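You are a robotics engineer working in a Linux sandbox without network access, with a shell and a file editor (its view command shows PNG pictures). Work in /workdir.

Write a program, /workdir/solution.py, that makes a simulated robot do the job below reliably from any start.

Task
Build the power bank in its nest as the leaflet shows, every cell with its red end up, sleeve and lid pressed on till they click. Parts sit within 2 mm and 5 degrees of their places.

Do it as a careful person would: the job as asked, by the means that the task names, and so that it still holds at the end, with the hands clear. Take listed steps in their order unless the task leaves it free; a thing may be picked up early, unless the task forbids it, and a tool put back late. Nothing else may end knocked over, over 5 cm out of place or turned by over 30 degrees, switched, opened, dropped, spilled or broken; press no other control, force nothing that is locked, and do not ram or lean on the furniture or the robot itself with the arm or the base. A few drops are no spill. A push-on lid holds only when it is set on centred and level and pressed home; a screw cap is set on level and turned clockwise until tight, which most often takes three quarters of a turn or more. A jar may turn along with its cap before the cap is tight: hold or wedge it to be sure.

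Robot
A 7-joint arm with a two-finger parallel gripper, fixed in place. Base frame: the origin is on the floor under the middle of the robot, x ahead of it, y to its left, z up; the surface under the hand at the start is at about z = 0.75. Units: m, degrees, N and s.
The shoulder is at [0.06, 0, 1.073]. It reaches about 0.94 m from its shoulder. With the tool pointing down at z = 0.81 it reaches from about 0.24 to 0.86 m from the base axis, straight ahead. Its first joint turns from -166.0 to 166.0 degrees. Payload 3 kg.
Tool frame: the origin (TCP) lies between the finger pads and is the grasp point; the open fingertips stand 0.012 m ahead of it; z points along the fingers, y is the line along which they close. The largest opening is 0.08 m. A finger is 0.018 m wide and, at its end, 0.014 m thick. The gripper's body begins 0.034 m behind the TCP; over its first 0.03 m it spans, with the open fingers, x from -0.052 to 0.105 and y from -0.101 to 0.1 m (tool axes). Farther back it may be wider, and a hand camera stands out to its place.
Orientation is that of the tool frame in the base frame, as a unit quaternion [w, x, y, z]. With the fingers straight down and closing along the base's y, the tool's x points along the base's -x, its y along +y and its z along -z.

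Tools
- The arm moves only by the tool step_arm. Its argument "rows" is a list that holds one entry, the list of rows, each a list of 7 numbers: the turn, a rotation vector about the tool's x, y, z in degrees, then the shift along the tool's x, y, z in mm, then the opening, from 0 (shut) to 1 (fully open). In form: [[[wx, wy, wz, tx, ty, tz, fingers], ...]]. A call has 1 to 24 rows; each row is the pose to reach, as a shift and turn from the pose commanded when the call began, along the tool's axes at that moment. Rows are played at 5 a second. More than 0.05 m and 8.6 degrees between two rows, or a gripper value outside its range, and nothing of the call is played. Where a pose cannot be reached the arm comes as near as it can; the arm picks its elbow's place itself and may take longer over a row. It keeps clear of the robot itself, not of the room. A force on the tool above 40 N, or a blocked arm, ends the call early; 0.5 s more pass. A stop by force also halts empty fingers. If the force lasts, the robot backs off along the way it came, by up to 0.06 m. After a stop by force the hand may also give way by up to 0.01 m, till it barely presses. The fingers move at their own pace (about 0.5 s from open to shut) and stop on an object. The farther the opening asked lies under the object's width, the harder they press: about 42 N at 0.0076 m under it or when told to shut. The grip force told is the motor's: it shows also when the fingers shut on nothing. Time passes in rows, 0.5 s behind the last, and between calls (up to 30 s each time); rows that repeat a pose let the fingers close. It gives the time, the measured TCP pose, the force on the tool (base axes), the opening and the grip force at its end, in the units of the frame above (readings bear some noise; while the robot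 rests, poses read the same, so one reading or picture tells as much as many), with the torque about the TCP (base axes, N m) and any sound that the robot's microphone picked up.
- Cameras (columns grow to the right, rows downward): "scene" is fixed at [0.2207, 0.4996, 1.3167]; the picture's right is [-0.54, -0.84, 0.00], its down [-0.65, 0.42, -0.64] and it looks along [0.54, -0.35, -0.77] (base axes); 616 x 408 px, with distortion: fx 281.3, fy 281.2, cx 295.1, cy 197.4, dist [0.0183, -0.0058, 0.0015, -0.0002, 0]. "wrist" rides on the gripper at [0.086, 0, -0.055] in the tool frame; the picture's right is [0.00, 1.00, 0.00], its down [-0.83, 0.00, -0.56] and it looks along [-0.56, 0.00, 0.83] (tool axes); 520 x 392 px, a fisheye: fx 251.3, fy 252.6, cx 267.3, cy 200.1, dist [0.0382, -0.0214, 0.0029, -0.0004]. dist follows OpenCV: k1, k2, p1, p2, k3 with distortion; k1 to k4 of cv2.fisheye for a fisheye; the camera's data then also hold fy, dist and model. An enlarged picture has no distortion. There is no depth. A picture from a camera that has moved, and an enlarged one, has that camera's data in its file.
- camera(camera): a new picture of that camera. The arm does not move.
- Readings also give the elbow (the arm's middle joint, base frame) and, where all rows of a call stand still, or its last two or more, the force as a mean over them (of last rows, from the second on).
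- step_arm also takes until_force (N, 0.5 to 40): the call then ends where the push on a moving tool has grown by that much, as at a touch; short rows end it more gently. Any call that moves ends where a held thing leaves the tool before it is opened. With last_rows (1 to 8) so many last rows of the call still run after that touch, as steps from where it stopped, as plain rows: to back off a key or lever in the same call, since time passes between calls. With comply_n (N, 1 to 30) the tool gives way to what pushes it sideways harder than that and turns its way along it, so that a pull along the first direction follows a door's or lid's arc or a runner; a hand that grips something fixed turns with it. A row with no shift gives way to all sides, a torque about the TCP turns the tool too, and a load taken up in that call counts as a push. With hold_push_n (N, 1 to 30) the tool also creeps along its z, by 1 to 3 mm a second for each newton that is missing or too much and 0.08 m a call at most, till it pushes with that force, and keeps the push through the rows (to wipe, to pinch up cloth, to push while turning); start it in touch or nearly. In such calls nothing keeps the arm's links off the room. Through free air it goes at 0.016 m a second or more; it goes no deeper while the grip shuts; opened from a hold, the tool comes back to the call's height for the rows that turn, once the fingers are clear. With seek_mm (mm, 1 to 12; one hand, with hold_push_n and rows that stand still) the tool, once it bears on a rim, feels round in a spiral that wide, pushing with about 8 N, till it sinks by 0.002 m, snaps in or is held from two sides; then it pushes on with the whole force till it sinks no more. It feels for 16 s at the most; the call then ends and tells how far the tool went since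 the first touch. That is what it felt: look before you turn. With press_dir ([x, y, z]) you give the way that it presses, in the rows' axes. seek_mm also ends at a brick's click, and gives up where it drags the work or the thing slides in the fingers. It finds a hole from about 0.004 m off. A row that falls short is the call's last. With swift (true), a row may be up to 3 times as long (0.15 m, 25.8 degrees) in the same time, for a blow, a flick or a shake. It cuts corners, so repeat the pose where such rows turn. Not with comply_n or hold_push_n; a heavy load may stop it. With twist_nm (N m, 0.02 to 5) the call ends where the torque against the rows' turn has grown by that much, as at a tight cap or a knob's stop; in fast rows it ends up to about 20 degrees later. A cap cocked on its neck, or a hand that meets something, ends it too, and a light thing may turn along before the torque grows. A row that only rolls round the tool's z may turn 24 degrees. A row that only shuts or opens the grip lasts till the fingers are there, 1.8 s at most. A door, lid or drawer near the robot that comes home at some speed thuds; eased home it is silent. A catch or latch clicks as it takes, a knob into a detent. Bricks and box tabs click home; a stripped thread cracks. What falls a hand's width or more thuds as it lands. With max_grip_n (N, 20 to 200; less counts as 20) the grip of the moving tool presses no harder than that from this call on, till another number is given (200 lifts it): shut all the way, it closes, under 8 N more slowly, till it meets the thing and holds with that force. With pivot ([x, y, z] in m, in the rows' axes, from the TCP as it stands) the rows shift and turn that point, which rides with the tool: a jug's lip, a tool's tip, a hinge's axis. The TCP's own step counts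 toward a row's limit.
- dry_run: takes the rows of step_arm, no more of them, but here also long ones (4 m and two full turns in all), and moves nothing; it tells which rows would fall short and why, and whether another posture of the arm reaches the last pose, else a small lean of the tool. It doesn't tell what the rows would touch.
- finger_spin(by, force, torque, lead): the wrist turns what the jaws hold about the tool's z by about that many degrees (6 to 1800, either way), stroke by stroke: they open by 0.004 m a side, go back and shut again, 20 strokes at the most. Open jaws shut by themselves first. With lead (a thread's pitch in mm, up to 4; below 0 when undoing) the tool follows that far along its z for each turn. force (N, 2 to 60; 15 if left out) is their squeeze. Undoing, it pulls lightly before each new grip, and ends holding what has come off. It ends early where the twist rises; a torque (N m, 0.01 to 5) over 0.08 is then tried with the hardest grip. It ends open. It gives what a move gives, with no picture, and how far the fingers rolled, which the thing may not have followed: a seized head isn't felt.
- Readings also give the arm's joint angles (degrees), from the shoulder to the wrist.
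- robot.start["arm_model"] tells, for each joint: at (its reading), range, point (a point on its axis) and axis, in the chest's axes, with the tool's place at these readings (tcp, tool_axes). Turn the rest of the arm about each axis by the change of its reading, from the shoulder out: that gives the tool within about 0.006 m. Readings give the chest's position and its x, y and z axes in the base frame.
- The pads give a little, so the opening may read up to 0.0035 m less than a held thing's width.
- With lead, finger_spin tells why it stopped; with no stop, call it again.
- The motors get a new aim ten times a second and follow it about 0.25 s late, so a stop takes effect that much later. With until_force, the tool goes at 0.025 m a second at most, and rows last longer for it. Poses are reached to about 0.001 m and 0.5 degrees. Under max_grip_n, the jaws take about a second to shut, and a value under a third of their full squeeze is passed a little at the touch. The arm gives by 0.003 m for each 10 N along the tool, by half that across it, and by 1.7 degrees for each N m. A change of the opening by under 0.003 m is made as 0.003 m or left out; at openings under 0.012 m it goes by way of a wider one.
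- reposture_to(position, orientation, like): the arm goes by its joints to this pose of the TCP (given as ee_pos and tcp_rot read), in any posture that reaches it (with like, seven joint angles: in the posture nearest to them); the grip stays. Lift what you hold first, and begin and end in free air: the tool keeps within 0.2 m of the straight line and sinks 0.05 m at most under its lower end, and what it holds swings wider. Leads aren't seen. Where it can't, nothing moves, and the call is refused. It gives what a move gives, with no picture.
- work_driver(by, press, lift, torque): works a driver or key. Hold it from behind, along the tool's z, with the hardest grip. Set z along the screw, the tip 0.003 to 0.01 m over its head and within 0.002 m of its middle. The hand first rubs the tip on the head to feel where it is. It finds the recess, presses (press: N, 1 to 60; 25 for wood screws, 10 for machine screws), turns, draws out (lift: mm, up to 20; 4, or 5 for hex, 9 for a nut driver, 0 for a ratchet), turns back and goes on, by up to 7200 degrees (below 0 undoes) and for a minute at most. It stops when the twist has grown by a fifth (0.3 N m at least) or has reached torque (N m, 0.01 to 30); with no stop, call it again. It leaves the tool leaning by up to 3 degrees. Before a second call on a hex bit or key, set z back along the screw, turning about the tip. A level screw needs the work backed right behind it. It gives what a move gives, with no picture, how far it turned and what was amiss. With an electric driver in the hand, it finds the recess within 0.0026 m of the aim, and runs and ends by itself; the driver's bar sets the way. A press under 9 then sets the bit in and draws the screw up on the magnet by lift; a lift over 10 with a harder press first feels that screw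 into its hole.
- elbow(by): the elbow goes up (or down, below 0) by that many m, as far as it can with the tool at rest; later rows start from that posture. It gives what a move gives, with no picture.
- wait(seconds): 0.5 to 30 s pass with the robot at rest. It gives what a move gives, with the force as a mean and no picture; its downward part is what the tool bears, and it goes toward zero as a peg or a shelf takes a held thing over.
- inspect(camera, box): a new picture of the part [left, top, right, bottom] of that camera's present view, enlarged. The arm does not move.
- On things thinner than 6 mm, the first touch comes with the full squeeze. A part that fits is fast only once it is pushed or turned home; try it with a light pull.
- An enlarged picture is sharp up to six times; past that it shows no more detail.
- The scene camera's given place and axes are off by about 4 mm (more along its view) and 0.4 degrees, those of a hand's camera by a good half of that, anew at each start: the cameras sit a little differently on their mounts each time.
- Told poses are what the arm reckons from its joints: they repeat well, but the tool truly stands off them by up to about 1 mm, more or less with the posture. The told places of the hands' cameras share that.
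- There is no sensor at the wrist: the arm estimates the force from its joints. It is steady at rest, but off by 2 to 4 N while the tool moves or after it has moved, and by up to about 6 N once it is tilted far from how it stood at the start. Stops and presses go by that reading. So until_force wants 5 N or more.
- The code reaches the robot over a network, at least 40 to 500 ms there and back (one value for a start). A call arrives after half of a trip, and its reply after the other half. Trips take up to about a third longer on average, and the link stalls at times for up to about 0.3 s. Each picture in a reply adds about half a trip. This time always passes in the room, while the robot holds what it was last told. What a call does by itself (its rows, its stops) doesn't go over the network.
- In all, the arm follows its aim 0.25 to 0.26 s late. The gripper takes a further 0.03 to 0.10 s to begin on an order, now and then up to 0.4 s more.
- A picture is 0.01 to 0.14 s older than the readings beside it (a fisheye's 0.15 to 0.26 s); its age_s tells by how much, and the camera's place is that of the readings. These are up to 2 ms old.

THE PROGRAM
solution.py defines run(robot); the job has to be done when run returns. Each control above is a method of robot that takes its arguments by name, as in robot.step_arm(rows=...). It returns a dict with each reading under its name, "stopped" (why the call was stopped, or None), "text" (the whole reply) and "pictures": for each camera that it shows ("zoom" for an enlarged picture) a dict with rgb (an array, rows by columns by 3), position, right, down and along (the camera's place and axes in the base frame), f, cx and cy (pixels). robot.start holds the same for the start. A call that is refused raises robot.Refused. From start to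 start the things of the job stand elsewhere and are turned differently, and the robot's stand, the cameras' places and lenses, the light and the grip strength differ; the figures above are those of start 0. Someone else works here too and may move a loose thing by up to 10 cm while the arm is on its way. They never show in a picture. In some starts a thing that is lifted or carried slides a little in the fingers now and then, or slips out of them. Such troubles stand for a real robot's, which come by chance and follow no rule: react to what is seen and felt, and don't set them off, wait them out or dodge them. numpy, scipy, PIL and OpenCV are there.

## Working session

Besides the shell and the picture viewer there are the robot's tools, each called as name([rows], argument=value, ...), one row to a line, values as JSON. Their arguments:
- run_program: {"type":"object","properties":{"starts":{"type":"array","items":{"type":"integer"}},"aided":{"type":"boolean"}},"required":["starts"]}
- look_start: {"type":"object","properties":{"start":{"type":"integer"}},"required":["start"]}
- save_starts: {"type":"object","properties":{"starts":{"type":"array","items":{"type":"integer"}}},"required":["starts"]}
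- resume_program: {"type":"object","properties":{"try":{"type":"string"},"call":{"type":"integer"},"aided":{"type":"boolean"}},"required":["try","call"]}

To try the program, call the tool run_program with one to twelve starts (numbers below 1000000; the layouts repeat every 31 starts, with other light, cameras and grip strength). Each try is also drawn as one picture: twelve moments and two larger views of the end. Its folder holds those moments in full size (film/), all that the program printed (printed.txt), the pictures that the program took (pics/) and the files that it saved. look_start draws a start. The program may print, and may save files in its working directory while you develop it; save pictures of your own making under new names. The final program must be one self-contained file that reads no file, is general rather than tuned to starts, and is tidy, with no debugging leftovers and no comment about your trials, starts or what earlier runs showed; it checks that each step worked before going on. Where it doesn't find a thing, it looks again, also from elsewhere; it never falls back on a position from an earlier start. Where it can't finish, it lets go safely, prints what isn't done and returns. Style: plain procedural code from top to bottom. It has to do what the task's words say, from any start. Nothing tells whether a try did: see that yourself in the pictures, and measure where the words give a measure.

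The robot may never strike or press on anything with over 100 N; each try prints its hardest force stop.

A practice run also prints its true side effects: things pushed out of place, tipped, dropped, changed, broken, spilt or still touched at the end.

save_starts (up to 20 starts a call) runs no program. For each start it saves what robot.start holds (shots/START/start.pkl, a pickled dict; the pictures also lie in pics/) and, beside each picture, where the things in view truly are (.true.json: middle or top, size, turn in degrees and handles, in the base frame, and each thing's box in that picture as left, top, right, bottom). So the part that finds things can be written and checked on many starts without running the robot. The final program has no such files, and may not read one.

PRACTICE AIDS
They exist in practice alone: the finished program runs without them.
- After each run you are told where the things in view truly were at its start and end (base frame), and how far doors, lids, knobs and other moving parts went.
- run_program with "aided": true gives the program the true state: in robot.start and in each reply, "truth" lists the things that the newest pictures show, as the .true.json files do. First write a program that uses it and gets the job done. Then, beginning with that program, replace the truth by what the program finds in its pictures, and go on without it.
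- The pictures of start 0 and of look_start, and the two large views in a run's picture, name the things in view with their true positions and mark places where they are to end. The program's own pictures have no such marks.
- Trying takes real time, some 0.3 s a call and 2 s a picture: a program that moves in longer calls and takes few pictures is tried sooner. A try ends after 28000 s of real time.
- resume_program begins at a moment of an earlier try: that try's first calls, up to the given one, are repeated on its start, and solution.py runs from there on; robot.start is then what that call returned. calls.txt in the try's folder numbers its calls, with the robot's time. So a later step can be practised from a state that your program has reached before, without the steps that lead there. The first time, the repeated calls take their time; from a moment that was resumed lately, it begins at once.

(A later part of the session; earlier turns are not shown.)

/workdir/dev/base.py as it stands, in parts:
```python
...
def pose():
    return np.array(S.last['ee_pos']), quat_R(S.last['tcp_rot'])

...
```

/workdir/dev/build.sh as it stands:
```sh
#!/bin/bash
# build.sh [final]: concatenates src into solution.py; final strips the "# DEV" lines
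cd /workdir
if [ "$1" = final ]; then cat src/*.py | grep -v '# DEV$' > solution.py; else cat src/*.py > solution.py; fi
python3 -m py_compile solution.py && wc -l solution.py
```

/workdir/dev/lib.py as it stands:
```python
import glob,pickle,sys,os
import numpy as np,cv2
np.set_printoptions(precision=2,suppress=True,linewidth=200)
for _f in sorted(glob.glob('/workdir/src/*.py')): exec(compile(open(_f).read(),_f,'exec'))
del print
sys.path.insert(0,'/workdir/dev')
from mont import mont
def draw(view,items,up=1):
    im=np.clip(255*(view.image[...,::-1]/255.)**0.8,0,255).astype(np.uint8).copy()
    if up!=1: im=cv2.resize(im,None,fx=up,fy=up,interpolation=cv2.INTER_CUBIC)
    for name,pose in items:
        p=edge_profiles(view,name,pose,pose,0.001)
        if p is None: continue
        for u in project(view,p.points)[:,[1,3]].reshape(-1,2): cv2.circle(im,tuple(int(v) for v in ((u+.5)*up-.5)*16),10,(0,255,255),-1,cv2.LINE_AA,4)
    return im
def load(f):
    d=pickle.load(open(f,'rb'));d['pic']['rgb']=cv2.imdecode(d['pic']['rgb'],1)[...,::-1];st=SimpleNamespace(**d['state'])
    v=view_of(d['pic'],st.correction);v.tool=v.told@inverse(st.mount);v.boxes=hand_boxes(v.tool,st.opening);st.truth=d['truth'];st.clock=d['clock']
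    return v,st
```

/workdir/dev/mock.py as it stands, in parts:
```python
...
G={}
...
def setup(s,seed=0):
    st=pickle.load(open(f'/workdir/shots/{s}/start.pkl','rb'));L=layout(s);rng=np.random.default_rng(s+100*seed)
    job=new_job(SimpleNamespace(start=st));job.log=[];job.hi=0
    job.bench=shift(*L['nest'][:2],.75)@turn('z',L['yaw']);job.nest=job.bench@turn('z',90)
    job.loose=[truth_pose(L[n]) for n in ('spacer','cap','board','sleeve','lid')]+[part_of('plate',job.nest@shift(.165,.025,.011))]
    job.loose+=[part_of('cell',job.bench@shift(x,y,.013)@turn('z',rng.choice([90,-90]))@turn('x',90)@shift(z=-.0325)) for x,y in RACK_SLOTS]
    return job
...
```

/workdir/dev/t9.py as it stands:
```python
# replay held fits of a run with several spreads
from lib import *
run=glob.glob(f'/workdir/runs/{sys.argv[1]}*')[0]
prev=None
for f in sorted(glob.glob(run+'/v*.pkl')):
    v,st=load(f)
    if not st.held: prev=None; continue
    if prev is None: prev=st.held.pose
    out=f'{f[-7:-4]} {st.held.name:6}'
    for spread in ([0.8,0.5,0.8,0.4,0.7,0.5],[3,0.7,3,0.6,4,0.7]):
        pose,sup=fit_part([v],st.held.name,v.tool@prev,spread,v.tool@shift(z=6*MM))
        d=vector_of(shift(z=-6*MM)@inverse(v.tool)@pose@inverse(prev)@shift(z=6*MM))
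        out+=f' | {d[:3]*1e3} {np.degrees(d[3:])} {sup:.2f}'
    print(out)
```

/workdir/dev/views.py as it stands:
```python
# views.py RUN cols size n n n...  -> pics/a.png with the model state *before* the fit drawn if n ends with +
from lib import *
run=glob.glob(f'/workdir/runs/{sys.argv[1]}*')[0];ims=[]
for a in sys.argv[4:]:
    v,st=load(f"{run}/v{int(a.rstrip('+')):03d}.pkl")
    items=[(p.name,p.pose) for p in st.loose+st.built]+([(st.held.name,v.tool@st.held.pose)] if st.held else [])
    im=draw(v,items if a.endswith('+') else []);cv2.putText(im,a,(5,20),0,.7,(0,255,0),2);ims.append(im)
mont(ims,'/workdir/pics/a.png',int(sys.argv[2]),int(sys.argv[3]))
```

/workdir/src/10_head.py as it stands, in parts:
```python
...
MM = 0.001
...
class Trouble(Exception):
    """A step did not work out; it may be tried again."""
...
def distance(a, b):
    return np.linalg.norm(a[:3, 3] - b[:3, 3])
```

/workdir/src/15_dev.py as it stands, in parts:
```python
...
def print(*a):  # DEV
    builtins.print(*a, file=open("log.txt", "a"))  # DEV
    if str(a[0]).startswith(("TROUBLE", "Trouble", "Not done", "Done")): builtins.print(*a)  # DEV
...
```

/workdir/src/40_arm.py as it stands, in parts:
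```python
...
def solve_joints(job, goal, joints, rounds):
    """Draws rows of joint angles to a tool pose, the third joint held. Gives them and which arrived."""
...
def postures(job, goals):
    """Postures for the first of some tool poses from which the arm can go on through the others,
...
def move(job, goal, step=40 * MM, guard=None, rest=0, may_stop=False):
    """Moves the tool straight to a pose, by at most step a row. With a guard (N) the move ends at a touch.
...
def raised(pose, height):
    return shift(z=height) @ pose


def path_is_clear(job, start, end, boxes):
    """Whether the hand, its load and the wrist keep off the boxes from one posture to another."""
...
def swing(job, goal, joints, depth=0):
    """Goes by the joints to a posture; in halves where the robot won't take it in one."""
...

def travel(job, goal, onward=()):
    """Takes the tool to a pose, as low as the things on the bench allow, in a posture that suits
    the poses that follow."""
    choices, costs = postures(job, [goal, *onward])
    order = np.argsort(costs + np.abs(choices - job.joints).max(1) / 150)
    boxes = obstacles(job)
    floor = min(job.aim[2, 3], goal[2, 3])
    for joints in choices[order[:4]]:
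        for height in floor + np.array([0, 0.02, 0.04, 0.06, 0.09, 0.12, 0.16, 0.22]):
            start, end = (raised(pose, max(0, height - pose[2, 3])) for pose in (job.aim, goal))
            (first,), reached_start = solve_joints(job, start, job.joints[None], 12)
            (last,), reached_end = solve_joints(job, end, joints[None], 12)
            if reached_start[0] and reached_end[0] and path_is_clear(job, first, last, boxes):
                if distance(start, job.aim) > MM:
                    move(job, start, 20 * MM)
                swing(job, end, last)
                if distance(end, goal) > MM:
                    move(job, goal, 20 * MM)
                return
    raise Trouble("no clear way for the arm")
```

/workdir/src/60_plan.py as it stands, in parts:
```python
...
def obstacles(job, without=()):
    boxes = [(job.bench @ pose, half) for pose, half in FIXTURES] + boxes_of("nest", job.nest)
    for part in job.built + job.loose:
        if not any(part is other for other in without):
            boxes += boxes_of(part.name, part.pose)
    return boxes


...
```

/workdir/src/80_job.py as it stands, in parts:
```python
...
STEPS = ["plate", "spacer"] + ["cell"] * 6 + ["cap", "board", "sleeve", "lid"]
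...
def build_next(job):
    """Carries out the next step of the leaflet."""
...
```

```bash
cd /workdir/dev && cat > t10.py <<'EOF'
from mock import *
import traceback
np.set_printoptions(precision=3,suppress=True,linewidth=200)
job=setup(int(sys.argv[1]))
ot=G['travel']
def tr(job,goal,onward=()):
    try: ot(job,goal,onward)
    except Trouble:
        traceback.print_stack(limit=4)
        ch,c=postures(job,[goal,*onward]);print(job.joints,ch,c,'\n',job.aim,'\n',goal, job.held and job.held.name)
        boxes=obstacles(job)
        for h in (0,.04,.12,.16,.22):
            floor=min(job.aim[2,3],goal[2,3]);start,end=(raised(p,max(0,floor+h-p[2,3])) for p in (job.aim,goal))
            (f,),a=solve_joints(job,start,job.joints[None],12)
            if len(ch):(l,),b=solve_joints(job,end,ch[:1],12);print(h,a,b,f,l,path_is_clear(job,f,l,boxes))
        raise
G['travel']=tr
for n in STEPS: build_next(job)
EOF
python3 t10.py 3 2>&1 | tail -40
```

```text
 [-0.542 -0.643  0.542  0.297]
 [-0.707  0.    -0.707  0.872]
 [ 0.     0.     0.     1.   ]] 
 [[ 0.     1.     0.     0.525]
 [ 1.    -0.    -0.     0.409]
 [-0.     0.    -1.     0.824]
 [ 0.     0.     0.     1.   ]] None
0 [ True] [ True] [  14.973   52.836    0.      70.251   40.289   82.225 -129.975] [ 70.33   37.512 -30.    110.328  28.5    39.647 113.032] False
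0.04 [ True] [ True] [  14.973   52.836    0.      70.251   40.289   82.225 -129.975] [ 69.86   32.271 -30.    111.129  23.223  42.607 116.311] False
0.12 [ True] [False] [  14.607   46.941    0.      70.156   39.765   87.017 -126.35 ] [ 69.175  23.308 -30.    110.254  14.91   50.258 119.   ] True
0.16 [ True] [False] [  14.373   44.484    0.      68.752   39.608   90.124 -124.047] [ 68.974  19.697 -30.    108.619  11.911  54.752 119.   ] True
0.22 [ True] [False] [  13.974   42.033    0.      64.636   39.661   95.422 -120.143] [ 68.781  15.487 -30.    104.702   8.693  62.086 119.   ] True
Traceback (most recent call last):
  File "/workdir/dev/t10.py", line 18, in <module>
    for n in STEPS: build_next(job)
                    ~~~~~~~~~~^^^^^
  File "/workdir/src/80_job.py", line 160, in build_next
    set_in_place(job, STEPS[count])
    ~~~~~~~~~~~~^^^^^^^^^^^^^^^^^^^
  File "/workdir/src/80_job.py", line 61, in set_in_place
    seat = mouth = fetch(job, name)
                   ~~~~~^^^^^^^^^^^
  File "/workdir/src/80_job.py", line 55, in fetch
    carry_out(job, plan)
    ~~~~~~~~~^^^^^^^^^^^
  File "/workdir/src/70_handle.py", line 100, in carry_out
    pick(job, plan.part, plan.grasp)
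    ~~~~^^^^^^^^^^^^^^^^^^^^^^^^^^^^
  File "/workdir/dev/mock.py", line 34, in m_pick
    job.want=grasp.width-MM;job.hi=0;job.log.append(f"{part.name[:3]}{'' if grasp.cost<1 else '~%.0f'%grasp.cost}");op(job,part,grasp)
                                                                                                                    ~~^^^^^^^^^^^^^^^^
  File "/workdir/src/70_handle.py", line 43, in pick
    travel(job, backed(tool, 55 * MM), [tool, raised(tool, 30 * MM)])
    ~~~~~~^^^^^^^^^^^^^^^^^^^^^^^^^^^^^^^^^^^^^^^^^^^^^^^^^^^^^^^^^^^
  File "/workdir/dev/t10.py", line 7, in tr
    try: ot(job,goal,onward)
         ~~^^^^^^^^^^^^^^^^^
  File "/workdir/src/40_arm.py", line 181, in travel
    raise Trouble("no clear way for the arm")
Trouble: no clear way for the arm
```

```bash
cd /workdir && python3 - <<'EOF'
p='src/40_arm.py'; s=open(p).read()
old=s[s.index("def travel(job, goal"):]
new='''def lifted(job, pose, joints, height):
    """A tool pose and its posture, raised to a height as far as the arm can."""
    (higher,), reached = solve_joints(job, raised(pose, max(0, height - pose[2, 3])), joints[None], 12)
    return (raised(pose, max(0, height - pose[2, 3])), higher) if reached[0] else (pose, joints)


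def travel(job, goal, onward=()):
    """Takes the tool to a pose, as low as the things on the bench allow, in a posture that suits
    the poses that follow."""
    choices, costs = postures(job, [goal, *onward])
    order = np.argsort(costs + np.abs(choices - job.joints).max(1) / 150)
    boxes = obstacles(job)
    floor = min(job.aim[2, 3], goal[2, 3])
    for joints in choices[order[:6]]:
        start, first, end, last = job.aim, job.joints, goal, joints
        for height in floor + np.array([0, 0.02, 0.04, 0.06, 0.09, 0.12, 0.16, 0.22]):
            (start, first), (end, last) = lifted(job, start, first, height), lifted(job, end, last, height)
            if path_is_clear(job, first, last, boxes):
                if distance(start, job.aim) > MM:
                    move(job, start, 20 * MM)
                swing(job, end, last)
                if distance(end, goal) > MM:
                    move(job, goal, 20 * MM)
                return
    raise Trouble("no clear way for the arm")


'''
s=s.replace(old,new); open(p,'w').write(s)
EOF
dev/build.sh; cd dev; timeout 280 python3 mock.py 3
```

```text
1780 solution.py
3 47s boa~2 pla>12^4 spa~7 spa>0^3 cel cel>0^12 cel cel>6^9 cel cel>12^19 cel~2 cel>12^19 cel cel>12^19 cel>11^19 cap>0^9 boa>0^9 sle sle>0^11 lid>1^11
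```

run_program(starts=[65,69,87,90], aided=true)

```text
start 65: the program ran to its end; ended at 1445 s after 772 calls; force stops 0; side effects: none; picture: runs/010_start65/film.png
truly, at the start (base frame, m): contact plate middle [0.636, 0.501, 0.762], turned -88.0 degrees; cell spacer middle [0.753, 0.522, 0.76], turned 95.0 degrees; battery cell middle [0.525, 0.545, 0.763], turned -90.0 degrees; battery cell middle [0.525, 0.511, 0.763], turned -90.0 degrees; battery cell middle [0.525, 0.477, 0.763], turned -90.0 degrees; battery cell middle [0.525, 0.443, 0.763], turned -90.0 degrees; battery cell middle [0.525, 0.409, 0.763], turned -90.0 degrees; battery cell middle [0.525, 0.375, 0.763], turned -90.0 degrees; contact cap middle [0.79, 0.205, 0.756], turned -1.0 degrees; socket board middle [0.619, 0.24, 0.758], turned -126.0 degrees; metal sleeve middle [0.649, 0.141, 0.776], turned 33.0 degrees; power bank lid middle [0.527, 0.157, 0.755], turned -133.0 degrees
truly, at the end (base frame, m): contact cap middle [0.666, 0.336, 0.824], turned 90.0 degrees; socket board middle [0.666, 0.335, 0.836], turned -90.0 degrees; metal sleeve middle [0.665, 0.335, 0.804], turned -90.0 degrees; power bank lid middle [0.664, 0.259, 0.762], turned -90.0 degrees; power bank foot middle [0.665, 0.335, 0.762], turned -90.0 degrees; leaflet middle [0.983, 0.302, 0.883], turned -88.0 degrees; phone back middle [0.65, 0.806, 0.786], turned -90.0 degrees; phone chassis middle [0.65, 0.806, 0.782], turned -90.0 degrees
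Trouble: the cell can't be made out in the hand.
Trouble: the cell slipped out of the fingers.
Trouble: the lid slipped out of the fingers.
Trouble: there is no way to take the lid.
Trouble: the lid is not where it was.
Trouble: there is no way to take the lid.
Trouble: the lid is not where it was.
Trouble: the lid is not where it was.
Trouble: there is no way to take the lid.
Not done: lid.

start 69: the program ran to its end; ended at 1179 s after 759 calls; force stops 0; side effects: none; picture: runs/010_start69/film.png
truly, at the start (base frame, m): contact plate middle [0.099, 0.665, 0.762], turned -45.0 degrees; cell spacer middle [0.118, 0.754, 0.76], turned 136.0 degrees; battery cell middle [-0.014, 0.615, 0.763], turned -45.0 degrees; battery cell middle [0.01, 0.591, 0.763], turned -45.0 degrees; battery cell middle [0.034, 0.567, 0.763], turned -45.0 degrees; battery cell middle [0.058, 0.543, 0.763], turned -45.0 degrees; battery cell middle [0.082, 0.519, 0.763], turned -45.0 degrees; battery cell middle [0.106, 0.495, 0.763], turned -45.0 degrees; contact cap middle [0.401, 0.517, 0.756], turned 75.0 degrees; socket board middle [0.346, 0.638, 0.758], turned -76.0 degrees; metal sleeve middle [0.223, 0.389, 0.776], turned -41.0 degrees; power bank lid middle [0.393, 0.357, 0.755], turned -122.0 degrees
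truly, at the end (base frame, m): socket board middle [0.234, 0.566, 0.836], turned 135.0 degrees; metal sleeve middle [0.234, 0.566, 0.804], turned -45.0 degrees; power bank lid middle [0.234, 0.566, 0.84], turned -45.0 degrees; power bank foot middle [0.234, 0.566, 0.762], turned -45.0 degrees; leaflet middle [0.432, 0.784, 0.883], turned -45.0 degrees
Trouble: the cell is not to be seen in the nest.
Trouble: the cell is not to be seen in the nest.
Done: the power bank is built.

start 87: the program ran to its end; ended at 934 s after 637 calls; force stops 0; side effects: none; picture: runs/010_start87/film.png
truly, at the start (base frame, m): contact plate middle [0.665, 0.24, 0.762], turned -45.0 degrees; cell spacer middle [0.899, 0.091, 0.76], turned 119.0 degrees; battery cell middle [0.551, 0.191, 0.763], turned -45.0 degrees; battery cell middle [0.576, 0.167, 0.763], turned -45.0 degrees; battery cell middle [0.6, 0.143, 0.763], turned -45.0 degrees; battery cell middle [0.623, 0.119, 0.763], turned -45.0 degrees; battery cell middle [0.648, 0.095, 0.763], turned -45.0 degrees; battery cell middle [0.672, 0.071, 0.763], turned -45.0 degrees; contact cap middle [0.88, -0.05, 0.756], turned -90.0 degrees; socket board middle [0.73, 0.282, 0.758], turned 148.0 degrees; metal sleeve middle [0.761, 0.014, 0.776], turned 131.0 degrees; power bank lid middle [0.798, -0.112, 0.755], turned 89.0 degrees
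truly, at the end (base frame, m): socket board middle [0.8, 0.142, 0.836], turned 135.0 degrees; metal sleeve middle [0.8, 0.141, 0.804], turned -45.0 degrees; power bank lid middle [0.8, 0.141, 0.84], turned -45.0 degrees; power bank foot middle [0.8, 0.141, 0.762], turned -45.0 degrees; leaflet middle [0.986, 0.302, 0.883], turned -56.0 degrees
Done: the power bank is built.

start 90: the program ran to its end; ended at 1174 s after 635 calls; force stops 0; side effects: none; picture: runs/010_start90/film.png
truly, at the start (base frame, m): contact plate middle [0.69, 0.4, 0.762], turned -90.0 degrees; cell spacer middle [0.757, 0.499, 0.76], turned -2.0 degrees; battery cell middle [0.575, 0.445, 0.763], turned -90.0 degrees; battery cell middle [0.575, 0.411, 0.763], turned -90.0 degrees; battery cell middle [0.575, 0.377, 0.763], turned -90.0 degrees; battery cell middle [0.575, 0.343, 0.763], turned -90.0 degrees; battery cell middle [0.575, 0.309, 0.763], turned -90.0 degrees; battery cell middle [0.575, 0.275, 0.763], turned -90.0 degrees; contact cap middle [0.661, 0.036, 0.756], turned -150.0 degrees; socket board middle [0.536, 0.207, 0.758], turned -52.0 degrees; metal sleeve middle [0.785, 0.136, 0.786], turned 177.0 degrees; power bank lid middle [0.551, 0.113, 0.755], turned -61.0 degrees; power bank foot middle [0.715, 0.235, 0.762], turned -90.0 degrees
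truly, at the end (base frame, m): socket board middle [0.716, 0.235, 0.836], turned -90.0 degrees; metal sleeve middle [0.715, 0.235, 0.804], turned -90.0 degrees; power bank lid middle [0.715, 0.235, 0.84], turned -90.0 degrees; power bank foot middle [0.715, 0.235, 0.762], turned -90.0 degrees; leaflet middle [0.977, 0.253, 0.883], turned -83.0 degrees
Trouble: the spacer slipped out of the fingers.
Trouble: the cell slipped out of the fingers.
Trouble: the cell slipped out of the fingers.
Trouble: the arm was stopped: stopped in row 1: the held thing left the tool; the commanded pose is now the measured one.
Done: the power bank is built.
```

```bash
cd /workdir
grep -n -B12 -A6 "Trouble" runs/010_start65/log.txt | cut -c1-170 | head -150
```

```text
138-move cell False 1.6 0.0 65 [-0.127  0.142  0.013]
139-  view 55 t=590.1
140-  fit cell [0.5576, 0.4762, 0.7634] d [2.1 0.8 0. ] [0.  0.  0.4] s 0.94
141-  view 56 t=604.9
142-  fit held cell [-0.0001, -0.0323, 0.0057] d [-0.1  0.  -0.3] [-0.  0.  0.] s 0.97
143-move cell True 0.4 0 18 [-0.011  0.     0.025]
144-  view 57 t=624.3
145-  fit cell [0.5385, 0.4763, 0.7633] d [ 0.5 -0.9 -0.1] [0.  0.  0.1] s 0.95
146-  view 58 t=647.2
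147-  fit held cell [0.0424, 0.0001, 0.0505] d [-0.2 -0.  -1. ] [-0.   0.1  0. ] s 1.00
148-  view 59 t=652.7
149-  fit held cell [0.0425, 0.0001, 0.0513] d [ 0.2 -0.   0.8] [ 0.  -0.1 -0. ] s 0.48
150:Trouble: the cell can't be made out in the hand.
151-===== trouble 652.7
152-  view 60 t=665.2
153-  fit held cell [0.0422, -0.0, 0.0513] d [-0.2 -0.2  0.8] [ 0.  -0.2 -0. ] s 1.00
154-  view 61 t=689.7
155-  view 62 t=694.9
156-  view 63 t=699.5
157-survey [('cell', np.float64(0.92)), ('cell', np.float64(0.91)), ('lid', np.float64(0.83)), ('cell', np.float64(0.81)), ('board', np.float64(0.75)), ('sleeve', np.floa
158-errors  cel 1/-0 cel 2/-1 lid 2/-0 cel 7/-1 boa 1/-1 sle 1/-0 cap 2/-1
159-===== cell 699.5
160-move cell True 0.4 0 18 [-0.011  0.     0.025]
161-  view 64 t=718.3
162-  fit cell [0.5389, 0.476, 0.7633] d [ 1.2  0.7 -0.1] [-0.   0.   0.4] s 0.90
163-SOUND 736.7 {'heard': 'thud'}
164:Trouble: the cell slipped out of the fingers.
165-===== trouble 736.7
166-  view 65 t=746.4
167-  view 66 t=751.6
168-  view 67 t=756.3
169-survey [('cell', np.float64(0.93)), ('lid', np.float64(0.92)), ('cell', np.float64(0.81)), ('cell', np.float64(0.77)), ('sleeve', np.float64(0.73)), ('board', np.floa
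170-errors  cel 1/-1 lid 1/-1 cel 2/-0 cel 1/1 sle 1/-0 boa 2/-0 cap 1/0
--
278-press 0.0 [-0.6, -1.8, 0.5]
279-press -0.1 [-1.1, -2.0, 3.3]
280-press -0.3 [-0.4, -1.9, 6.0]
281-press -0.4 [-2.4, -2.6, 8.8]
282-press -0.5 [-3.0, -3.1, 11.8]
283-press -0.8 [-3.5, -3.0, 14.7]
284-SOUND 1262.4 {'heard': 'snap'}
285-press -1.7 [-6.3, -5.7, 20.7]
286-===== lid 1265.3
287-move lid True 1.2 0.0 53 [0.    0.    0.086]
288-  view 109 t=1271.7
289-  fit lid [0.5269, 0.1567, 0.7506] d [0.6 0.4 0.2] [0.  0.  0.1] s 0.97
290:Trouble: the lid slipped out of the fingers.
291-===== trouble 1288.7
292-  view 110 t=1299.6
293-  view 111 t=1304.8
294-  view 112 t=1309.5
295-survey [('lid', np.float64(0.69))]
296-errors  lid 519/90
297-===== lid 1309.5
298:Trouble: there is no way to take the lid.
299-===== trouble 1309.5
300-  view 113 t=1320.2
301-  view 114 t=1325.4
302-  view 115 t=1330.1
303-survey [('lid', np.float64(0.75))]
304-errors  lid 1/-1
305-===== lid 1330.1
306-move lid True 2.7 2.3 53 [0.    0.    0.086]
307-  view 116 t=1338.0
308-  fit lid [0.6637, 0.2562, 0.7505] d [-1.2 -1.7  0.1] [0.  0.  0.4] s 0.54
309:Trouble: the lid is not where it was.
310-===== trouble 1338.0
311-  view 117 t=1350.9
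312-  view 118 t=1355.8
313-  view 119 t=1360.7
314-survey [('lid', np.float64(0.64))]
315-errors  lid 519/90
316-===== lid 1360.7
317:Trouble: there is no way to take the lid.
318-===== trouble 1360.7
319-  view 120 t=1371.5
320-  view 121 t=1376.6
321-  view 122 t=1381.3
322-survey [('lid', np.float64(0.73))]
323-errors  lid 2/-2
324-===== lid 1381.3
325-move lid True 2.7 2.3 53 [0.    0.    0.086]
326-  view 123 t=1389.2
327-  fit lid [0.6637, 0.255, 0.7504] d [-0.3 -1.6  0. ] [0.  0.  1.3] s 0.59
328:Trouble: the lid is not where it was.
329-===== trouble 1389.2
330-  view 124 t=1401.1
331-  view 125 t=1406.2
332-  view 126 t=1411.0
333-survey [('lid', np.float64(0.71))]
334-errors  lid 1/-1
335-===== lid 1411.0
336-move lid True 2.7 2.3 53 [0.    0.    0.086]
337-  view 127 t=1418.9
338-  fit lid [0.6636, 0.2581, 0.7504] d [-1.2  0.2  0. ] [0.  0.  0.8] s 0.57
339:Trouble: the lid is not where it was.
340-===== trouble 1418.9
341-  view 128 t=1431.8
342-  view 129 t=1436.7
343-  view 130 t=1441.4
344-survey [('lid', np.float64(0.65))]
345-errors  lid 519/-89
346-===== lid 1441.4
347:Trouble: there is no way to take the lid.
348-===== trouble 1441.4
349-Not done: lid.
```

View /workdir/runs/010_start65/film.png

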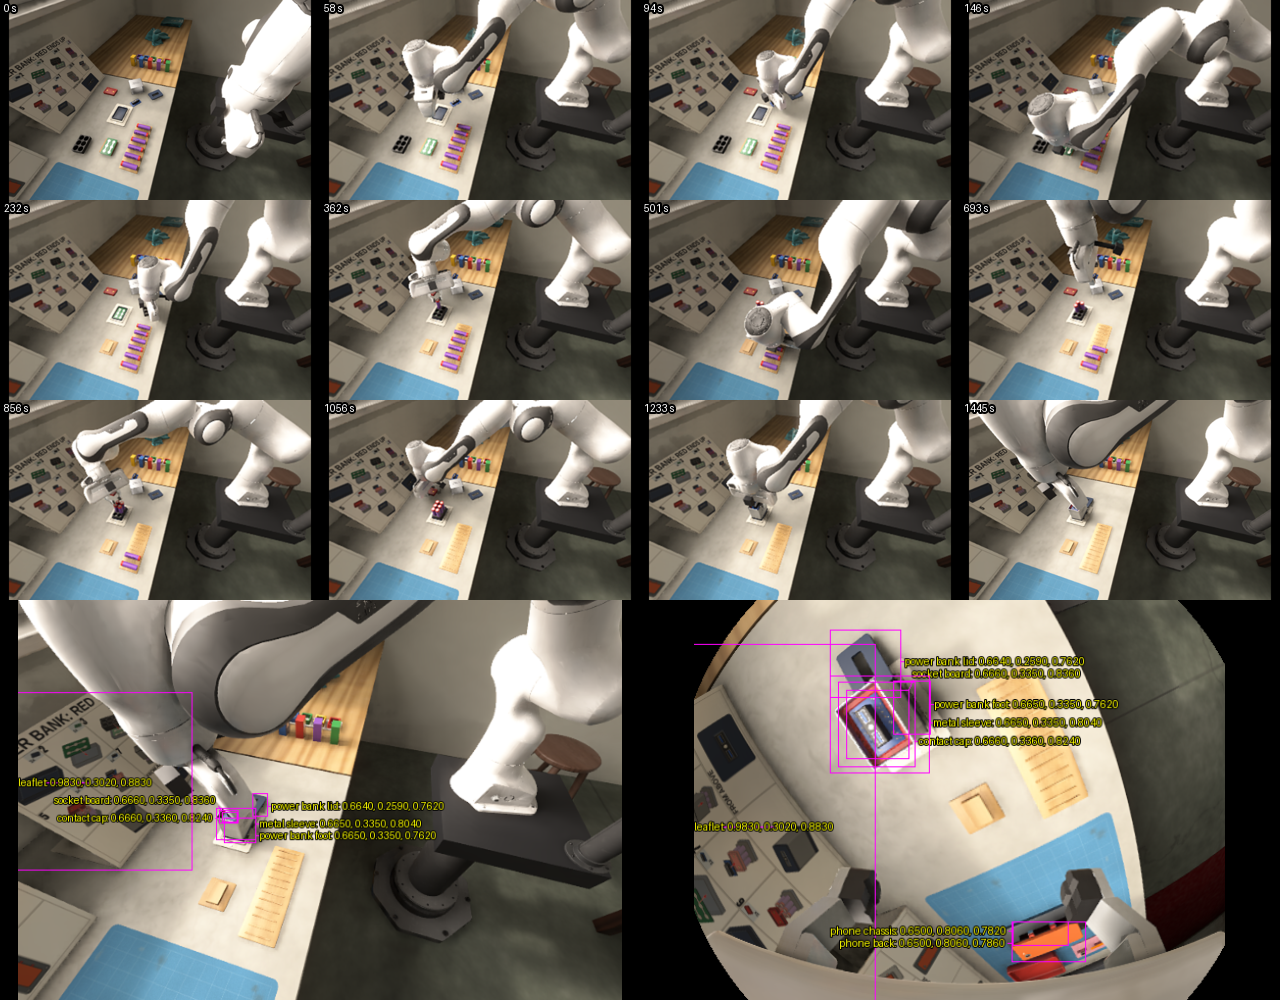

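```bash
cd /workdir && for r in 65 90; do echo == $r; grep -n -B3 -A1 "held thing left" runs/010_start$r/moves.txt | cut -c1-190; done; echo; grep -B7 -A9 "Trouble" runs/010_start90/log.txt | grep -v "  view" | cut -c1-150
```

```text
== 65
267-728.1 move [0.4721, 0.4766, 0.7694] err [-0.3  0.4 -0.1] F [0.3, -2.1, -0.1] open 0.017 q [ 54  40   0 112 -94  35 -42]  
268-730.2 move [0.4723, 0.4762, 0.7992] err [-0.1  0.  -0.3] F [0.1, -1.5, 0.0] open 0.017 q [ 53  36   0 114 -91  35 -45]  
269-734.6 move [0.4725, 0.4759, 0.9594] err [ 0.1 -0.3 -0.1] F [-1.6, -1.1, 0.0] open 0.017 q [ 50  16   4 120 -74  38 -67]  
270:736.7 swing [0.5534, 0.4327, 0.9595] err [-106.1  100.3   -0. ] F [1.3, -2.0, -1.7] open 0.0 q [ 42  21   5 111 -51  42 -81] the held thing left the tool; the commanded pose is now the m
271-738.2 move [0.5496, 0.4364, 0.991] err [-3.8  3.7  0.6] F [-0.4, 0.1, -1.4] open 0.0 q [ 41  18   6 111 -48  45 -84]  
--
472-1282.0 move [0.5269, 0.1565, 0.7685] err [ 0.  -0.2  0.2] F [0.5, 1.3, -0.4] open 0.0519 q [ 18  26   0 137   0  17 -28]  
473-1284.1 move [0.5267, 0.1563, 0.7982] err [-0.2 -0.4 -0.1] F [0.9, -0.5, -1.3] open 0.0519 q [ 18  22   1 138   0  20 -28]  
474-1286.1 move [0.5271, 0.1565, 0.8385] err [ 0.2 -0.2  0.2] F [2.5, 1.2, -1.7] open 0.0519 q [ 18  15   1 139   0  26 -28]  
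475:1288.7 swing [0.6653, 0.29, 0.8749] err [ 0.2  0.4 -0.1] F [0.4, -1.1, 0.1] open 0.0 q [ 24  35   2  99  -1  46 -64] the held thing left the tool; the commanded pose is now the measured 
476-1291.2 move [0.6652, 0.2894, 0.9909] err [-0.1 -0.6  0.5] F [0.8, -1.5, -0.8] open 0.0 q [ 24  26   2  95  -1  59 -64]  
== 90
43-137.8 move [0.7573, 0.4984, 0.7711] err [-0.2 -0.6  0.2] F [-1.0, -1.3, 0.8] open 0.0462 q [  37   78    2   44  -38   37 -114]  
44-139.8 move [0.7573, 0.4984, 0.8003] err [-0.2 -0.6 -0.6] F [-0.8, -1.0, 1.6] open 0.0462 q [  37   73    2   49  -38   37 -114]  
45-141.8 move [0.7574, 0.4984, 0.8194] err [-0.1 -0.6 -0.9] F [-0.2, -1.1, 0.9] open 0.0462 q [  37   70    2   52  -38   38 -115]  
46:144.8 swing [0.7226, 0.4936, 0.8057] err [4.2 0.2 0.7] F [-1.1, -0.6, 1.9] open 0.0 q [ 36  67   4  55 -23  46 -75] the held thing left the tool; the commanded pose is now the measured o 
47-148.3 move [0.723, 0.4939, 0.9907] err [ 0.4  0.3 -0.1] F [-1.1, 0.7, 2.2] open 0.0 q [ 35  53   7  54 -21  61 -79]  
--
204-572.9 move [0.5747, 0.3751, 0.7698] err [-0.1 -0.7  0. ] F [-0.2, 0.5, 1.3] open 0.074 q [ 35  42   2 106  -2  33 -52]  
205-574.2 move [0.5751, 0.3759, 0.7697] err [ 0.1 -0.5 -0.1] F [0.3, -0.1, 0.9] open 0.074 q [ 34  42   2 105  -2  33 -53]  
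206-576.0 move [0.575, 0.3759, 0.7697] err [ 0.  -0.5 -0.1] F [0.4, 0.1, 1.0] open 0.0643 q [ 34  42   2 105  -2  33 -53]  
207:578.1 move [0.5752, 0.376, 0.8001] err [ 0.2 -0.4  0.3] F [0.6, -0.1, 1.0] open 0.0 q [ 34  38   2 106  -2  36 -52] stopped in row 6: the held thing left the tool; the commanded pose is 
208-581.6 move [0.5752, 0.3758, 0.9905] err [ 0.  -0.2 -0.3] F [-0.3, -0.5, 0.3] open 0.0 q [ 33  20   4 104  -2  56 -53]  
--
219-628.8 move [0.5762, 0.3765, 0.7699] err [-0.1 -0.2  0.1] F [-0.4, 1.6, 2.9] open 0.0643 q [ 34  42   2 105  -2  33 -53]  
220-631.0 move [0.577, 0.3758, 0.8001] err [ 0.7 -0.9  0.3] F [0.6, 0.3, -0.5] open 0.0643 q [ 34  38   2 106  -2  36 -53]  
221-632.3 swing [0.5598, 0.3759, 0.8004] err [-0.1 -0.6  0.5] F [0.4, 0.0, 1.7] open 0.0649 q [ 35  36   2 110  -2  34 -52]  
222:634.5 move [0.5599, 0.3758, 0.8039] err [   0.2   -0.2 -186.9] F [1.3, 1.1, -0.3] open 0.0 q [ 35  36   2 110  -2  34 -52] stopped in row 1: the held thing left the tool; the commanded p
223-638.1 move [0.5599, 0.3756, 0.9905] err [ 0.  -0.2 -0.3] F [-0.8, -0.9, 0.3] open 0.0 q [ 33  18   4 107  -1  55 -52]  

  fit seated plate [0.7152, 0.2338, 0.7599] d [-0.2 -0.4  0.1] [ 0.  0. -0.] s 0.98
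===== spacer 113.1
move spacer False 8.1 4.1 47 [-0.16  0.3   0.  ]
  fit spacer [0.7577, 0.4978, 0.7512] d [3.4 2.7 0.4] [0.  0.  1.4] s 0.96
  fit spacer [0.7576, 0.4982, 0.7516] d [-0.   0.3  0.4] [0. 0. 0.] s 0.92
Trouble: the spacer slipped out of the fingers.
===== trouble 144.8
survey [('cell', np.float64(0.96)), ('cell', np.float64(0.95)), ('cell', np.float64(0.92)), ('cell', np.float64(0.9)), ('lid', np.float64(0.9)), ('sle
errors  cel 1/-0 cel 2/-0 cel 2/-0 cel 1/-0 lid 2/0 sle 3/180 cel 2/-0 boa 1/-0 cel 2/-0 cap 3/0 spa 2/-1
===== spacer 166.8
move spacer False 8.9 5.2 69 [-0.16  0.3   0.  ]
--
  fit arm error [0.715, 0.2339, 0.7498] d [-0.4 -0.2 -1. ] [ 0.  0. -0.] s 0.98
  fit seated cell [0.7049, 0.2341, 0.7615] d [ 0.3 -0.1 -0.2] [ 0.1  0.  -0. ] s 1.00
===== cell 553.9
move cell False 1.5 0.0 65 [-0.123  0.142  0.013]
  fit cell [0.6073, 0.3757, 0.7638] d [-0.   1.3 -0. ] [-0.   0.   0.1] s 0.94
Trouble: the cell slipped out of the fingers.
===== trouble 578.1
survey [('cell', np.float64(0.96)), ('lid', np.float64(0.92)), ('sleeve', np.float64(0.89)), ('board', np.float64(0.88)), ('cell', np.float64(0.84)), 
errors  cel 2/-0 lid 3/0 sle 3/180 boa 2/-0 cel 2/-0 cel 3/-0 cap 3/0
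===== cell 599.5
move cell False 1.5 0.0 65 [-0.123  0.142  0.013]
  fit cell [0.6088, 0.3766, 0.7638] d [-0.1  1.5 -0. ] [ 0.   0.  -0.1] s 0.94
Trouble: the cell slipped out of the fingers.
===== trouble 633.7
Trouble: the arm was stopped: stopped in row 1: the held thing left the tool; the commanded pose is now the measured one.
===== trouble 634.5
survey [('cell', np.float64(0.99)), ('lid', np.float64(0.94)), ('cell', np.float64(0.94)), ('cell', np.float64(0.85)), ('board', np.float64(0.82)), ('
errors  cel 2/-0 lid 2/0 cel 2/-1 cel 3/-2 boa 2/-0 sle 4/180 cap 3/0
===== cell 656.5
move cell True 0.4 0 18 [0.011 0.    0.025]
```

```bash
cd /workdir && grep -B8 -A12 "Trouble" runs/010_start69/log.txt | cut -c1-150; cd dev; python3 views.py 010_start65 3 420 58+ 59+ 65 110 113 116+
```

```text
  view 54 t=464.9
  fit held cell [0.0594, 0.0007, 0.0362] d [ 17.6   1.4 -15.5] [-0.5 15.1  0.7] s 0.77
  view 55 t=466.4
  fit arm error [0.2335, 0.5647, 0.7504] d [-0.2 -0.5 -0. ] [ 0.  0. -0.] s 0.75
lower cell release 9.0 left 0.2 touched False [0.0, -1.9, -0.2] [-0.194 -0.361]
  view 56 t=480.1
  fit arm error [0.2338, 0.5647, 0.7504] d [ 0.1 -0.5 -0. ] [ 0.   0.  -0.1] s 0.70
  fit seated cell [0.2257, 0.5582, 0.7611] d [-0.1  0.1 -0.2] [-0. -0.  0.] s 0.17
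Trouble: the cell is not to be seen in the nest.
===== trouble 480.1
  view 57 t=492.5
  view 58 t=496.7
  view 59 t=500.6
survey [('cell', np.float64(0.91)), ('cell', np.float64(0.88)), ('cell', np.float64(0.82)), ('lid', np.float64(0.82)), ('board', np.float64(0.78)), ('
errors  cel 1/7 cel 2/-0 cel 3/-1 lid 4/-0 boa 3/-1 sle 3/1 cap 3/-1
===== cell 500.6
move cell False 1.5 0.0 65 [-0.124  0.176  0.013]
  view 60 t=517.0
  fit cell [0.0336, 0.6139, 0.7634] d [-1.9  1.7  0. ] [-0.  -0.   0.3] s 0.88
  view 61 t=529.2
  fit held cell [0.0001, -0.0322, 0.0057] d [-0.1  0.  -0.3] [-0.  0.  0.] s 0.96
--
  fit arm error [0.2337, 0.5648, 0.7503] d [-0.  -0.4 -0.1] [ 0.  0. -0.] s 0.76
lower cell release 4.2 left 5.6 touched True [-0.3, -1.5, 0.7] [-1.013  0.882]
  view 68 t=593.4
  fit held cell [0.0794, 0.0014, 0.0197] d [ 12.1   1.6 -11.8] [0.1 7.4 0.8] s 0.83
lower cell release 0.0 left -2.0 touched False [-0.6, 0.0, -0.4] [0.565 0.118]
  view 69 t=607.7
  fit arm error [0.2334, 0.564, 0.7506] d [-0.3 -1.2  0.2] [0. 0. 0.] s 0.83
  fit seated cell [0.2257, 0.5581, 0.7613] d [-0.  0.  0.] [0. 0. 0.] s 0.00
Trouble: the cell is not to be seen in the nest.
===== trouble 607.7
  view 70 t=619.7
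  view 71 t=623.9
  view 72 t=627.6
survey [('cell', np.float64(0.92)), ('cell', np.float64(0.86)), ('cell', np.float64(0.84)), ('lid', np.float64(0.83)), ('board', np.float64(0.82)), ('
errors  cel 3/1 cel 1/-1 cel 0/-5 lid 3/-0 boa 3/-1 sle 4/1 cap 3/0
===== cell 627.6
move cell False 6.7 1.0 18 [-0.124  0.108  0.013]
  view 73 t=647.0
  fit cell [0.1406, 0.4109, 0.7596] d [ 0.5 -1.9  0. ] [ 0. -0.  0.] s 0.95
  view 74 t=661.7
  fit held cell [0.0311, -0.0001, 0.007] d [-1.5 -0.2 -0.4] [0.  0.6 0.1] s 1.00
```

View /workdir/pics/a.png

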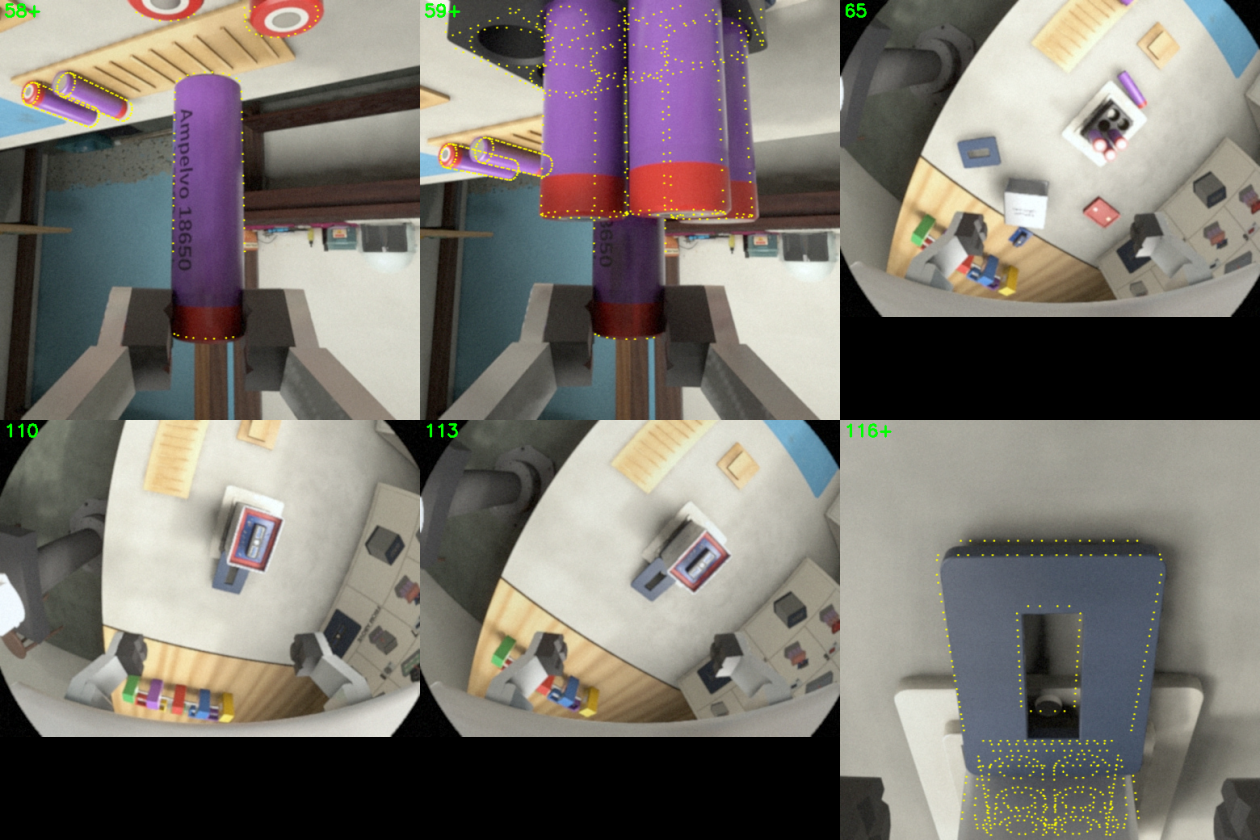

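```bash
cd /workdir && for r in 65 69 87 90; do ls -l --time-style=full-iso runs/010_start$r/ | awk '{print $7}' | sort | sed -n '2p;$p' | tr '\n' ' '; echo; done; du -sh runs; df -h /workdir | tail -1; for r in 65 69 87 90; do echo == $r; grep -E "^lower|SOUND|^calib" runs/010_start$r/log.txt | cut -c1-110 | tr -s ' '; done; python3 - <<'EOF'
import pickle
d=pickle.load(open('/workdir/runs/010_start65/v116.pkl','rb'));print(d['truth'])
EOF
```

```text
00:00:00.000000000 21:14:59.022685732 
00:00:00.000000000 21:09:33.610673839 
00:00:00.000000000 21:05:03.126663953 
00:00:00.000000000 21:09:17.510673250 
465M	runs
/dev/vda        252G  1.9G   80G   3% /
== 65
calib [-1.471 0.693 -0.611] [-0.238 -0.168 -0.111] [0.665 0.335 0.75 ] 3.3444040853756865
lower plate release 11.8 left 0.7 touched False [0.0, -0.2, -0.5] [0.197 0.228]
lower spacer release 0.0 left 0.2 touched False [0.8, 0.4, 2.3] [ 0.096 -0.333]
lower cell release 0.0 left -0.4 touched False [1.9, -0.9, 1.4] [0.029 0.466]
lower cell release 5.2 left 13.7 touched True [0.2, 1.4, 0.3] [-1.186 0.4 ]
lower cell release 11.0 left -0.2 touched False [1.9, 0.3, -1.5] [-0.276 0.369]
lower cell release 11.8 left 0.3 touched False [1.1, 0.3, -1.7] [-0.516 -0.215]
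SOUND 736.7 {'heard': 'thud'}
lower cell release 12.5 left 1.1 touched False [0.6, 0.4, 3.0] [-0.125 -0.188]
lower cell release 11.8 left 1.4 touched False [2.3, -0.1, 1.3] [-0.576 -0.227]
lower cell release 9.5 left -0.2 touched False [2.4, 1.5, 0.0] [0.521 0.359]
lower cap release 0.0 left -0.2 touched False [2.0, 0.1, 2.1] [ 0.289 -0.385]
lower board release 0.0 left 0.1 touched False [-0.4, -0.6, 4.2] [-0.249 0.608]
lower sleeve release 0.0 left 1.0 touched True [1.9, 2.1, 1.2] [0.244 0.591]
SOUND 1262.4 {'heard': 'snap'}
== 69
calib [ 1.427 0.321 -6.214] [ 0.049 -0.179 0.554] [0.234 0.565 0.75 ] 8.288885009005275
lower plate release 11.5 left -0.2 touched False [-0.1, -1.9, 1.3] [0.119 0.303]
lower spacer release 0.0 left 0.2 touched True [2.1, -1.7, 3.1] [ 0.444 -0.255]
lower cell release 0.0 left 0.1 touched False [-0.2, -1.7, 3.0] [-0.183 -0.186]
lower cell release 1.8 left 0.3 touched False [1.8, -0.6, 1.5] [-0.53 -0.091]
lower cell release 12.2 left 0.3 touched False [0.3, -1.2, 1.1] [-0.059 -0.585]
lower cell release 9.0 left 0.2 touched False [0.0, -1.9, -0.2] [-0.194 -0.361]
lower cell release 9.2 left 6.7 touched True [-0.3, -0.8, 1.6] [-0.563 0.426]
lower cell release 4.2 left 5.6 touched True [-0.3, -1.5, 0.7] [-1.013 0.882]
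lower cell release 0.0 left -2.0 touched False [-0.6, 0.0, -0.4] [0.565 0.118]
lower cell release 12.5 left -0.2 touched False [3.0, -1.1, -0.4] [-0.185 -0.242]
lower cell release 13.0 left 0.6 touched False [-0.2, 1.5, -0.9] [0.139 0.163]
lower cell release 13.2 left -0.1 touched False [0.6, -0.2, 0.5] [-0.706 0.851]
lower cap release 0.0 left 0.1 touched False [3.2, -3.2, 3.9] [ 0.1 -0.38]
lower board release 0.0 left 1.2 touched False [0.5, 0.1, 5.9] [-0.255 0.391]
lower sleeve release 0.0 left 0.1 touched False [0.5, -2.6, 2.1] [-0.011 0.391]
SOUND 1113.5 {'heard': 'snap'}
lower lid release 0.5 left 0.3 touched False [1.7, -0.8, 0.1] [-0.28 -0.112]
SOUND 1174.1 {'heard': 'snap'}
== 87
calib [ 0.119 0.551 -1.552] [ 0.199 -0.26 0.045] [0.799 0.142 0.75 ] 3.0245830491563765
lower plate release 11.0 left -0.1 touched False [2.0, 0.6, 0.0] [ 0.206 -0.071]
lower spacer release 0.0 left 0.1 touched False [-0.5, -0.3, 3.7] [0.486 0.108]
lower cell release 0.0 left 0.2 touched False [-0.4, 0.5, 4.5] [-0.358 -0.004]
lower cell release 13.0 left 0.7 touched False [1.3, -0.5, 2.3] [ 0.272 -0.365]
lower cell release 14.0 left 3.8 touched True [-0.7, 0.0, 0.6] [-0.518 -0.107]
lower cell release 14.0 left 0.4 touched False [-0.1, -1.6, 2.3] [ 0.418 -0.404]
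lower cell release 13.5 left 0.5 touched False [-0.8, -0.1, 1.6] [-0.514 -0.665]
lower cell release 13.2 left 0.4 touched False [1.3, -0.8, 1.6] [-0.321 -0.103]
lower cell release 14.0 left 0.3 touched False [0.6, -1.2, -0.2] [0.111 0.64 ]
lower cap release 0.0 left 6.5 touched True [1.3, -0.2, 1.0] [-0.031 0.349]
lower cap release 0.0 left 6.5 touched True [1.1, -0.6, -0.3] [-0.158 0.161]
lower cap release 0.0 left 0.4 touched False [0.0, 0.2, 4.6] [-0.554 0.003]
lower board release 0.0 left 0.4 touched False [1.1, -0.4, 2.4] [0.126 0.552]
lower sleeve release 0.0 left 0.1 touched False [1.4, -0.8, 2.5] [0.259 0.363]
SOUND 871.4 {'heard': 'snap'}
lower lid release 0.8 left 0.2 touched False [0.9, 1.7, -0.4] [-0.091 -0.07 ]
SOUND 930.2 {'heard': 'snap'}
== 90
calib [ 0.267 1.918 -0.357] [-0.228 -0.33 0.124] [0.715 0.234 0.751] 3.9535624234552507
lower plate release 11.8 left 0.7 touched False [-0.1, -0.5, 0.3] [-0.113 0.145]
lower spacer release 0.0 left 0.4 touched False [-0.5, -0.6, 6.8] [-0.025 0.136]
lower cell release 0.0 left 0.5 touched False [-1.2, 2.3, 6.2] [-0.955 -0.383]
lower cell release 13.2 left 0.4 touched False [-0.4, 1.0, 3.4] [0.421 0.719]
lower cell release 0.0 left 0.5 touched False [-0.4, 0.6, 4.5] [-0.65 0.213]
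lower cell release 11.5 left 0.4 touched False [0.3, 0.6, 4.5] [-0.053 -0.104]
lower cell release 0.0 left 0.9 touched False [-0.4, 1.9, 6.8] [-0.684 -0.226]
lower cell release 13.0 left 0.6 touched False [-0.4, 1.0, 4.4] [ 0.079 -0.163]
lower cap release 0.0 left 0.3 touched False [0.5, -0.1, 4.6] [ 0.072 -0.641]
lower board release 0.0 left 1.1 touched False [-0.1, -0.8, 5.4] [ 0.063 -0.831]
lower sleeve release 0.0 left 1.0 touched True [0.3, -0.8, 1.6] [-0.624 -0.3 ]
SOUND 1101.9 {'heard': 'snap'}
lower lid release 0.8 left 0.2 touched False [1.1, 0.7, 2.1] [ 0.1 -0.095]
SOUND 1168.6 {'heard': 'snap'}
[{'name': 'contact plate', 'centre': [0.665, 0.335, 0.76], 'size': [0.069, 0.047, 0.002], 'yaw': -90.0, 'tilt': 0, 'foot_top_z': [0.759, 0.761]}, {'name': 'cell spacer', 'centre': [0.666, 0.335, 0.771], 'size': [0.069, 0.047, 0.02], 'yaw': 90.0, 'tilt': 0, 'foot_top_z': [0.761, 0.781]}, {'name': 'battery cell', 'centre': [0.655, 0.357, 0.793], 'size': [0.018, 0.018, 0.065], 'yaw': 34.0, 'tilt': 0, 'foot_top_z': [0.761, 0.826]}, {'name': 'battery cell', 'centre': [0.676, 0.357, 0.793], 'size': [0.018, 0.018, 0.065], 'yaw': -148.0, 'tilt': 0, 'foot_top_z': [0.761, 0.826]}, {'name': 'battery cell', 'centre': [0.655, 0.335, 0.793], 'size': [0.018, 0.018, 0.065], 'yaw': 112.0, 'tilt': 0, 'foot_top_z': [0.761, 0.826]}, {'name': 'battery cell', 'centre': [0.677, 0.336, 0.793], 'size': [0.018, 0.018, 0.065], 'yaw': 34.0, 'tilt': 0, 'foot_top_z': [0.761, 0.826]}, {'name': 'battery cell', 'centre': [0.655, 0.314, 0.793], 'size': [0.018, 0.018, 0.065], 'yaw': -123.0, 'tilt': 0, 'foot_top_z': [0.761, 0.826]}, {'name': 'battery cell', 'centre': [0.677, 0.313, 0.793], 'size': [0.018, 0.018, 0.065], 'yaw': 33.0, 'tilt': 0, 'foot_top_z': [0.761, 0.826]}, {'name': 'contact cap', 'centre':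 [0.666, 0.336, 0.824], 'size': [0.069, 0.047, 0.012], 'yaw': 90.0, 'tilt': 0, 'foot_top_z': [0.818, 0.83]}, {'name': 'socket board', 'centre': [0.666, 0.335, 0.836], 'size': [0.056, 0.036, 0.017], 'yaw': -90.0, 'tilt': 0, 'foot_top_z': [0.828, 0.845]}, {'name': 'metal sleeve', 'centre': [0.665, 0.335, 0.804], 'size': [0.075, 0.053, 0.072], 'yaw': -90.0, 'tilt': 0, 'foot_top_z': [0.768, 0.84]}, {'name': 'power bank lid', 'centre': [0.664, 0.259, 0.762], 'size': [0.075, 0.053, 0.011], 'yaw': -90.0, 'tilt': 10, 'foot_top_z': [0.749, 0.774]}, {'name': 'power bank foot', 'centre': [0.665, 0.335, 0.762], 'size': [0.075, 0.053, 0.012], 'yaw': -90.0, 'tilt': 0, 'foot_top_z': [0.756, 0.768]}, {'name': 'leaflet', 'centre': [0.983, 0.302, 0.883], 'size': [0.42, 0.193, 0.265], 'yaw': -88.0, 'tilt': 0, 'foot_top_z': [0.75, 1.015]}, {'name': 'charger box', 'centre': [0.634, -0.093, 0.786], 'size': [0.038, 0.028, 0.072], 'yaw': -86.0, 'tilt': 0, 'foot_top_z': [0.75, 0.822]}, {'name': 'charger box', 'centre': [0.696, -0.093, 0.786], 'size': [0.038, 0.028, 0.072], 'yaw': -93.0, 'tilt': 0, 'foot_top_z': [0.75, 0.822]}]
```

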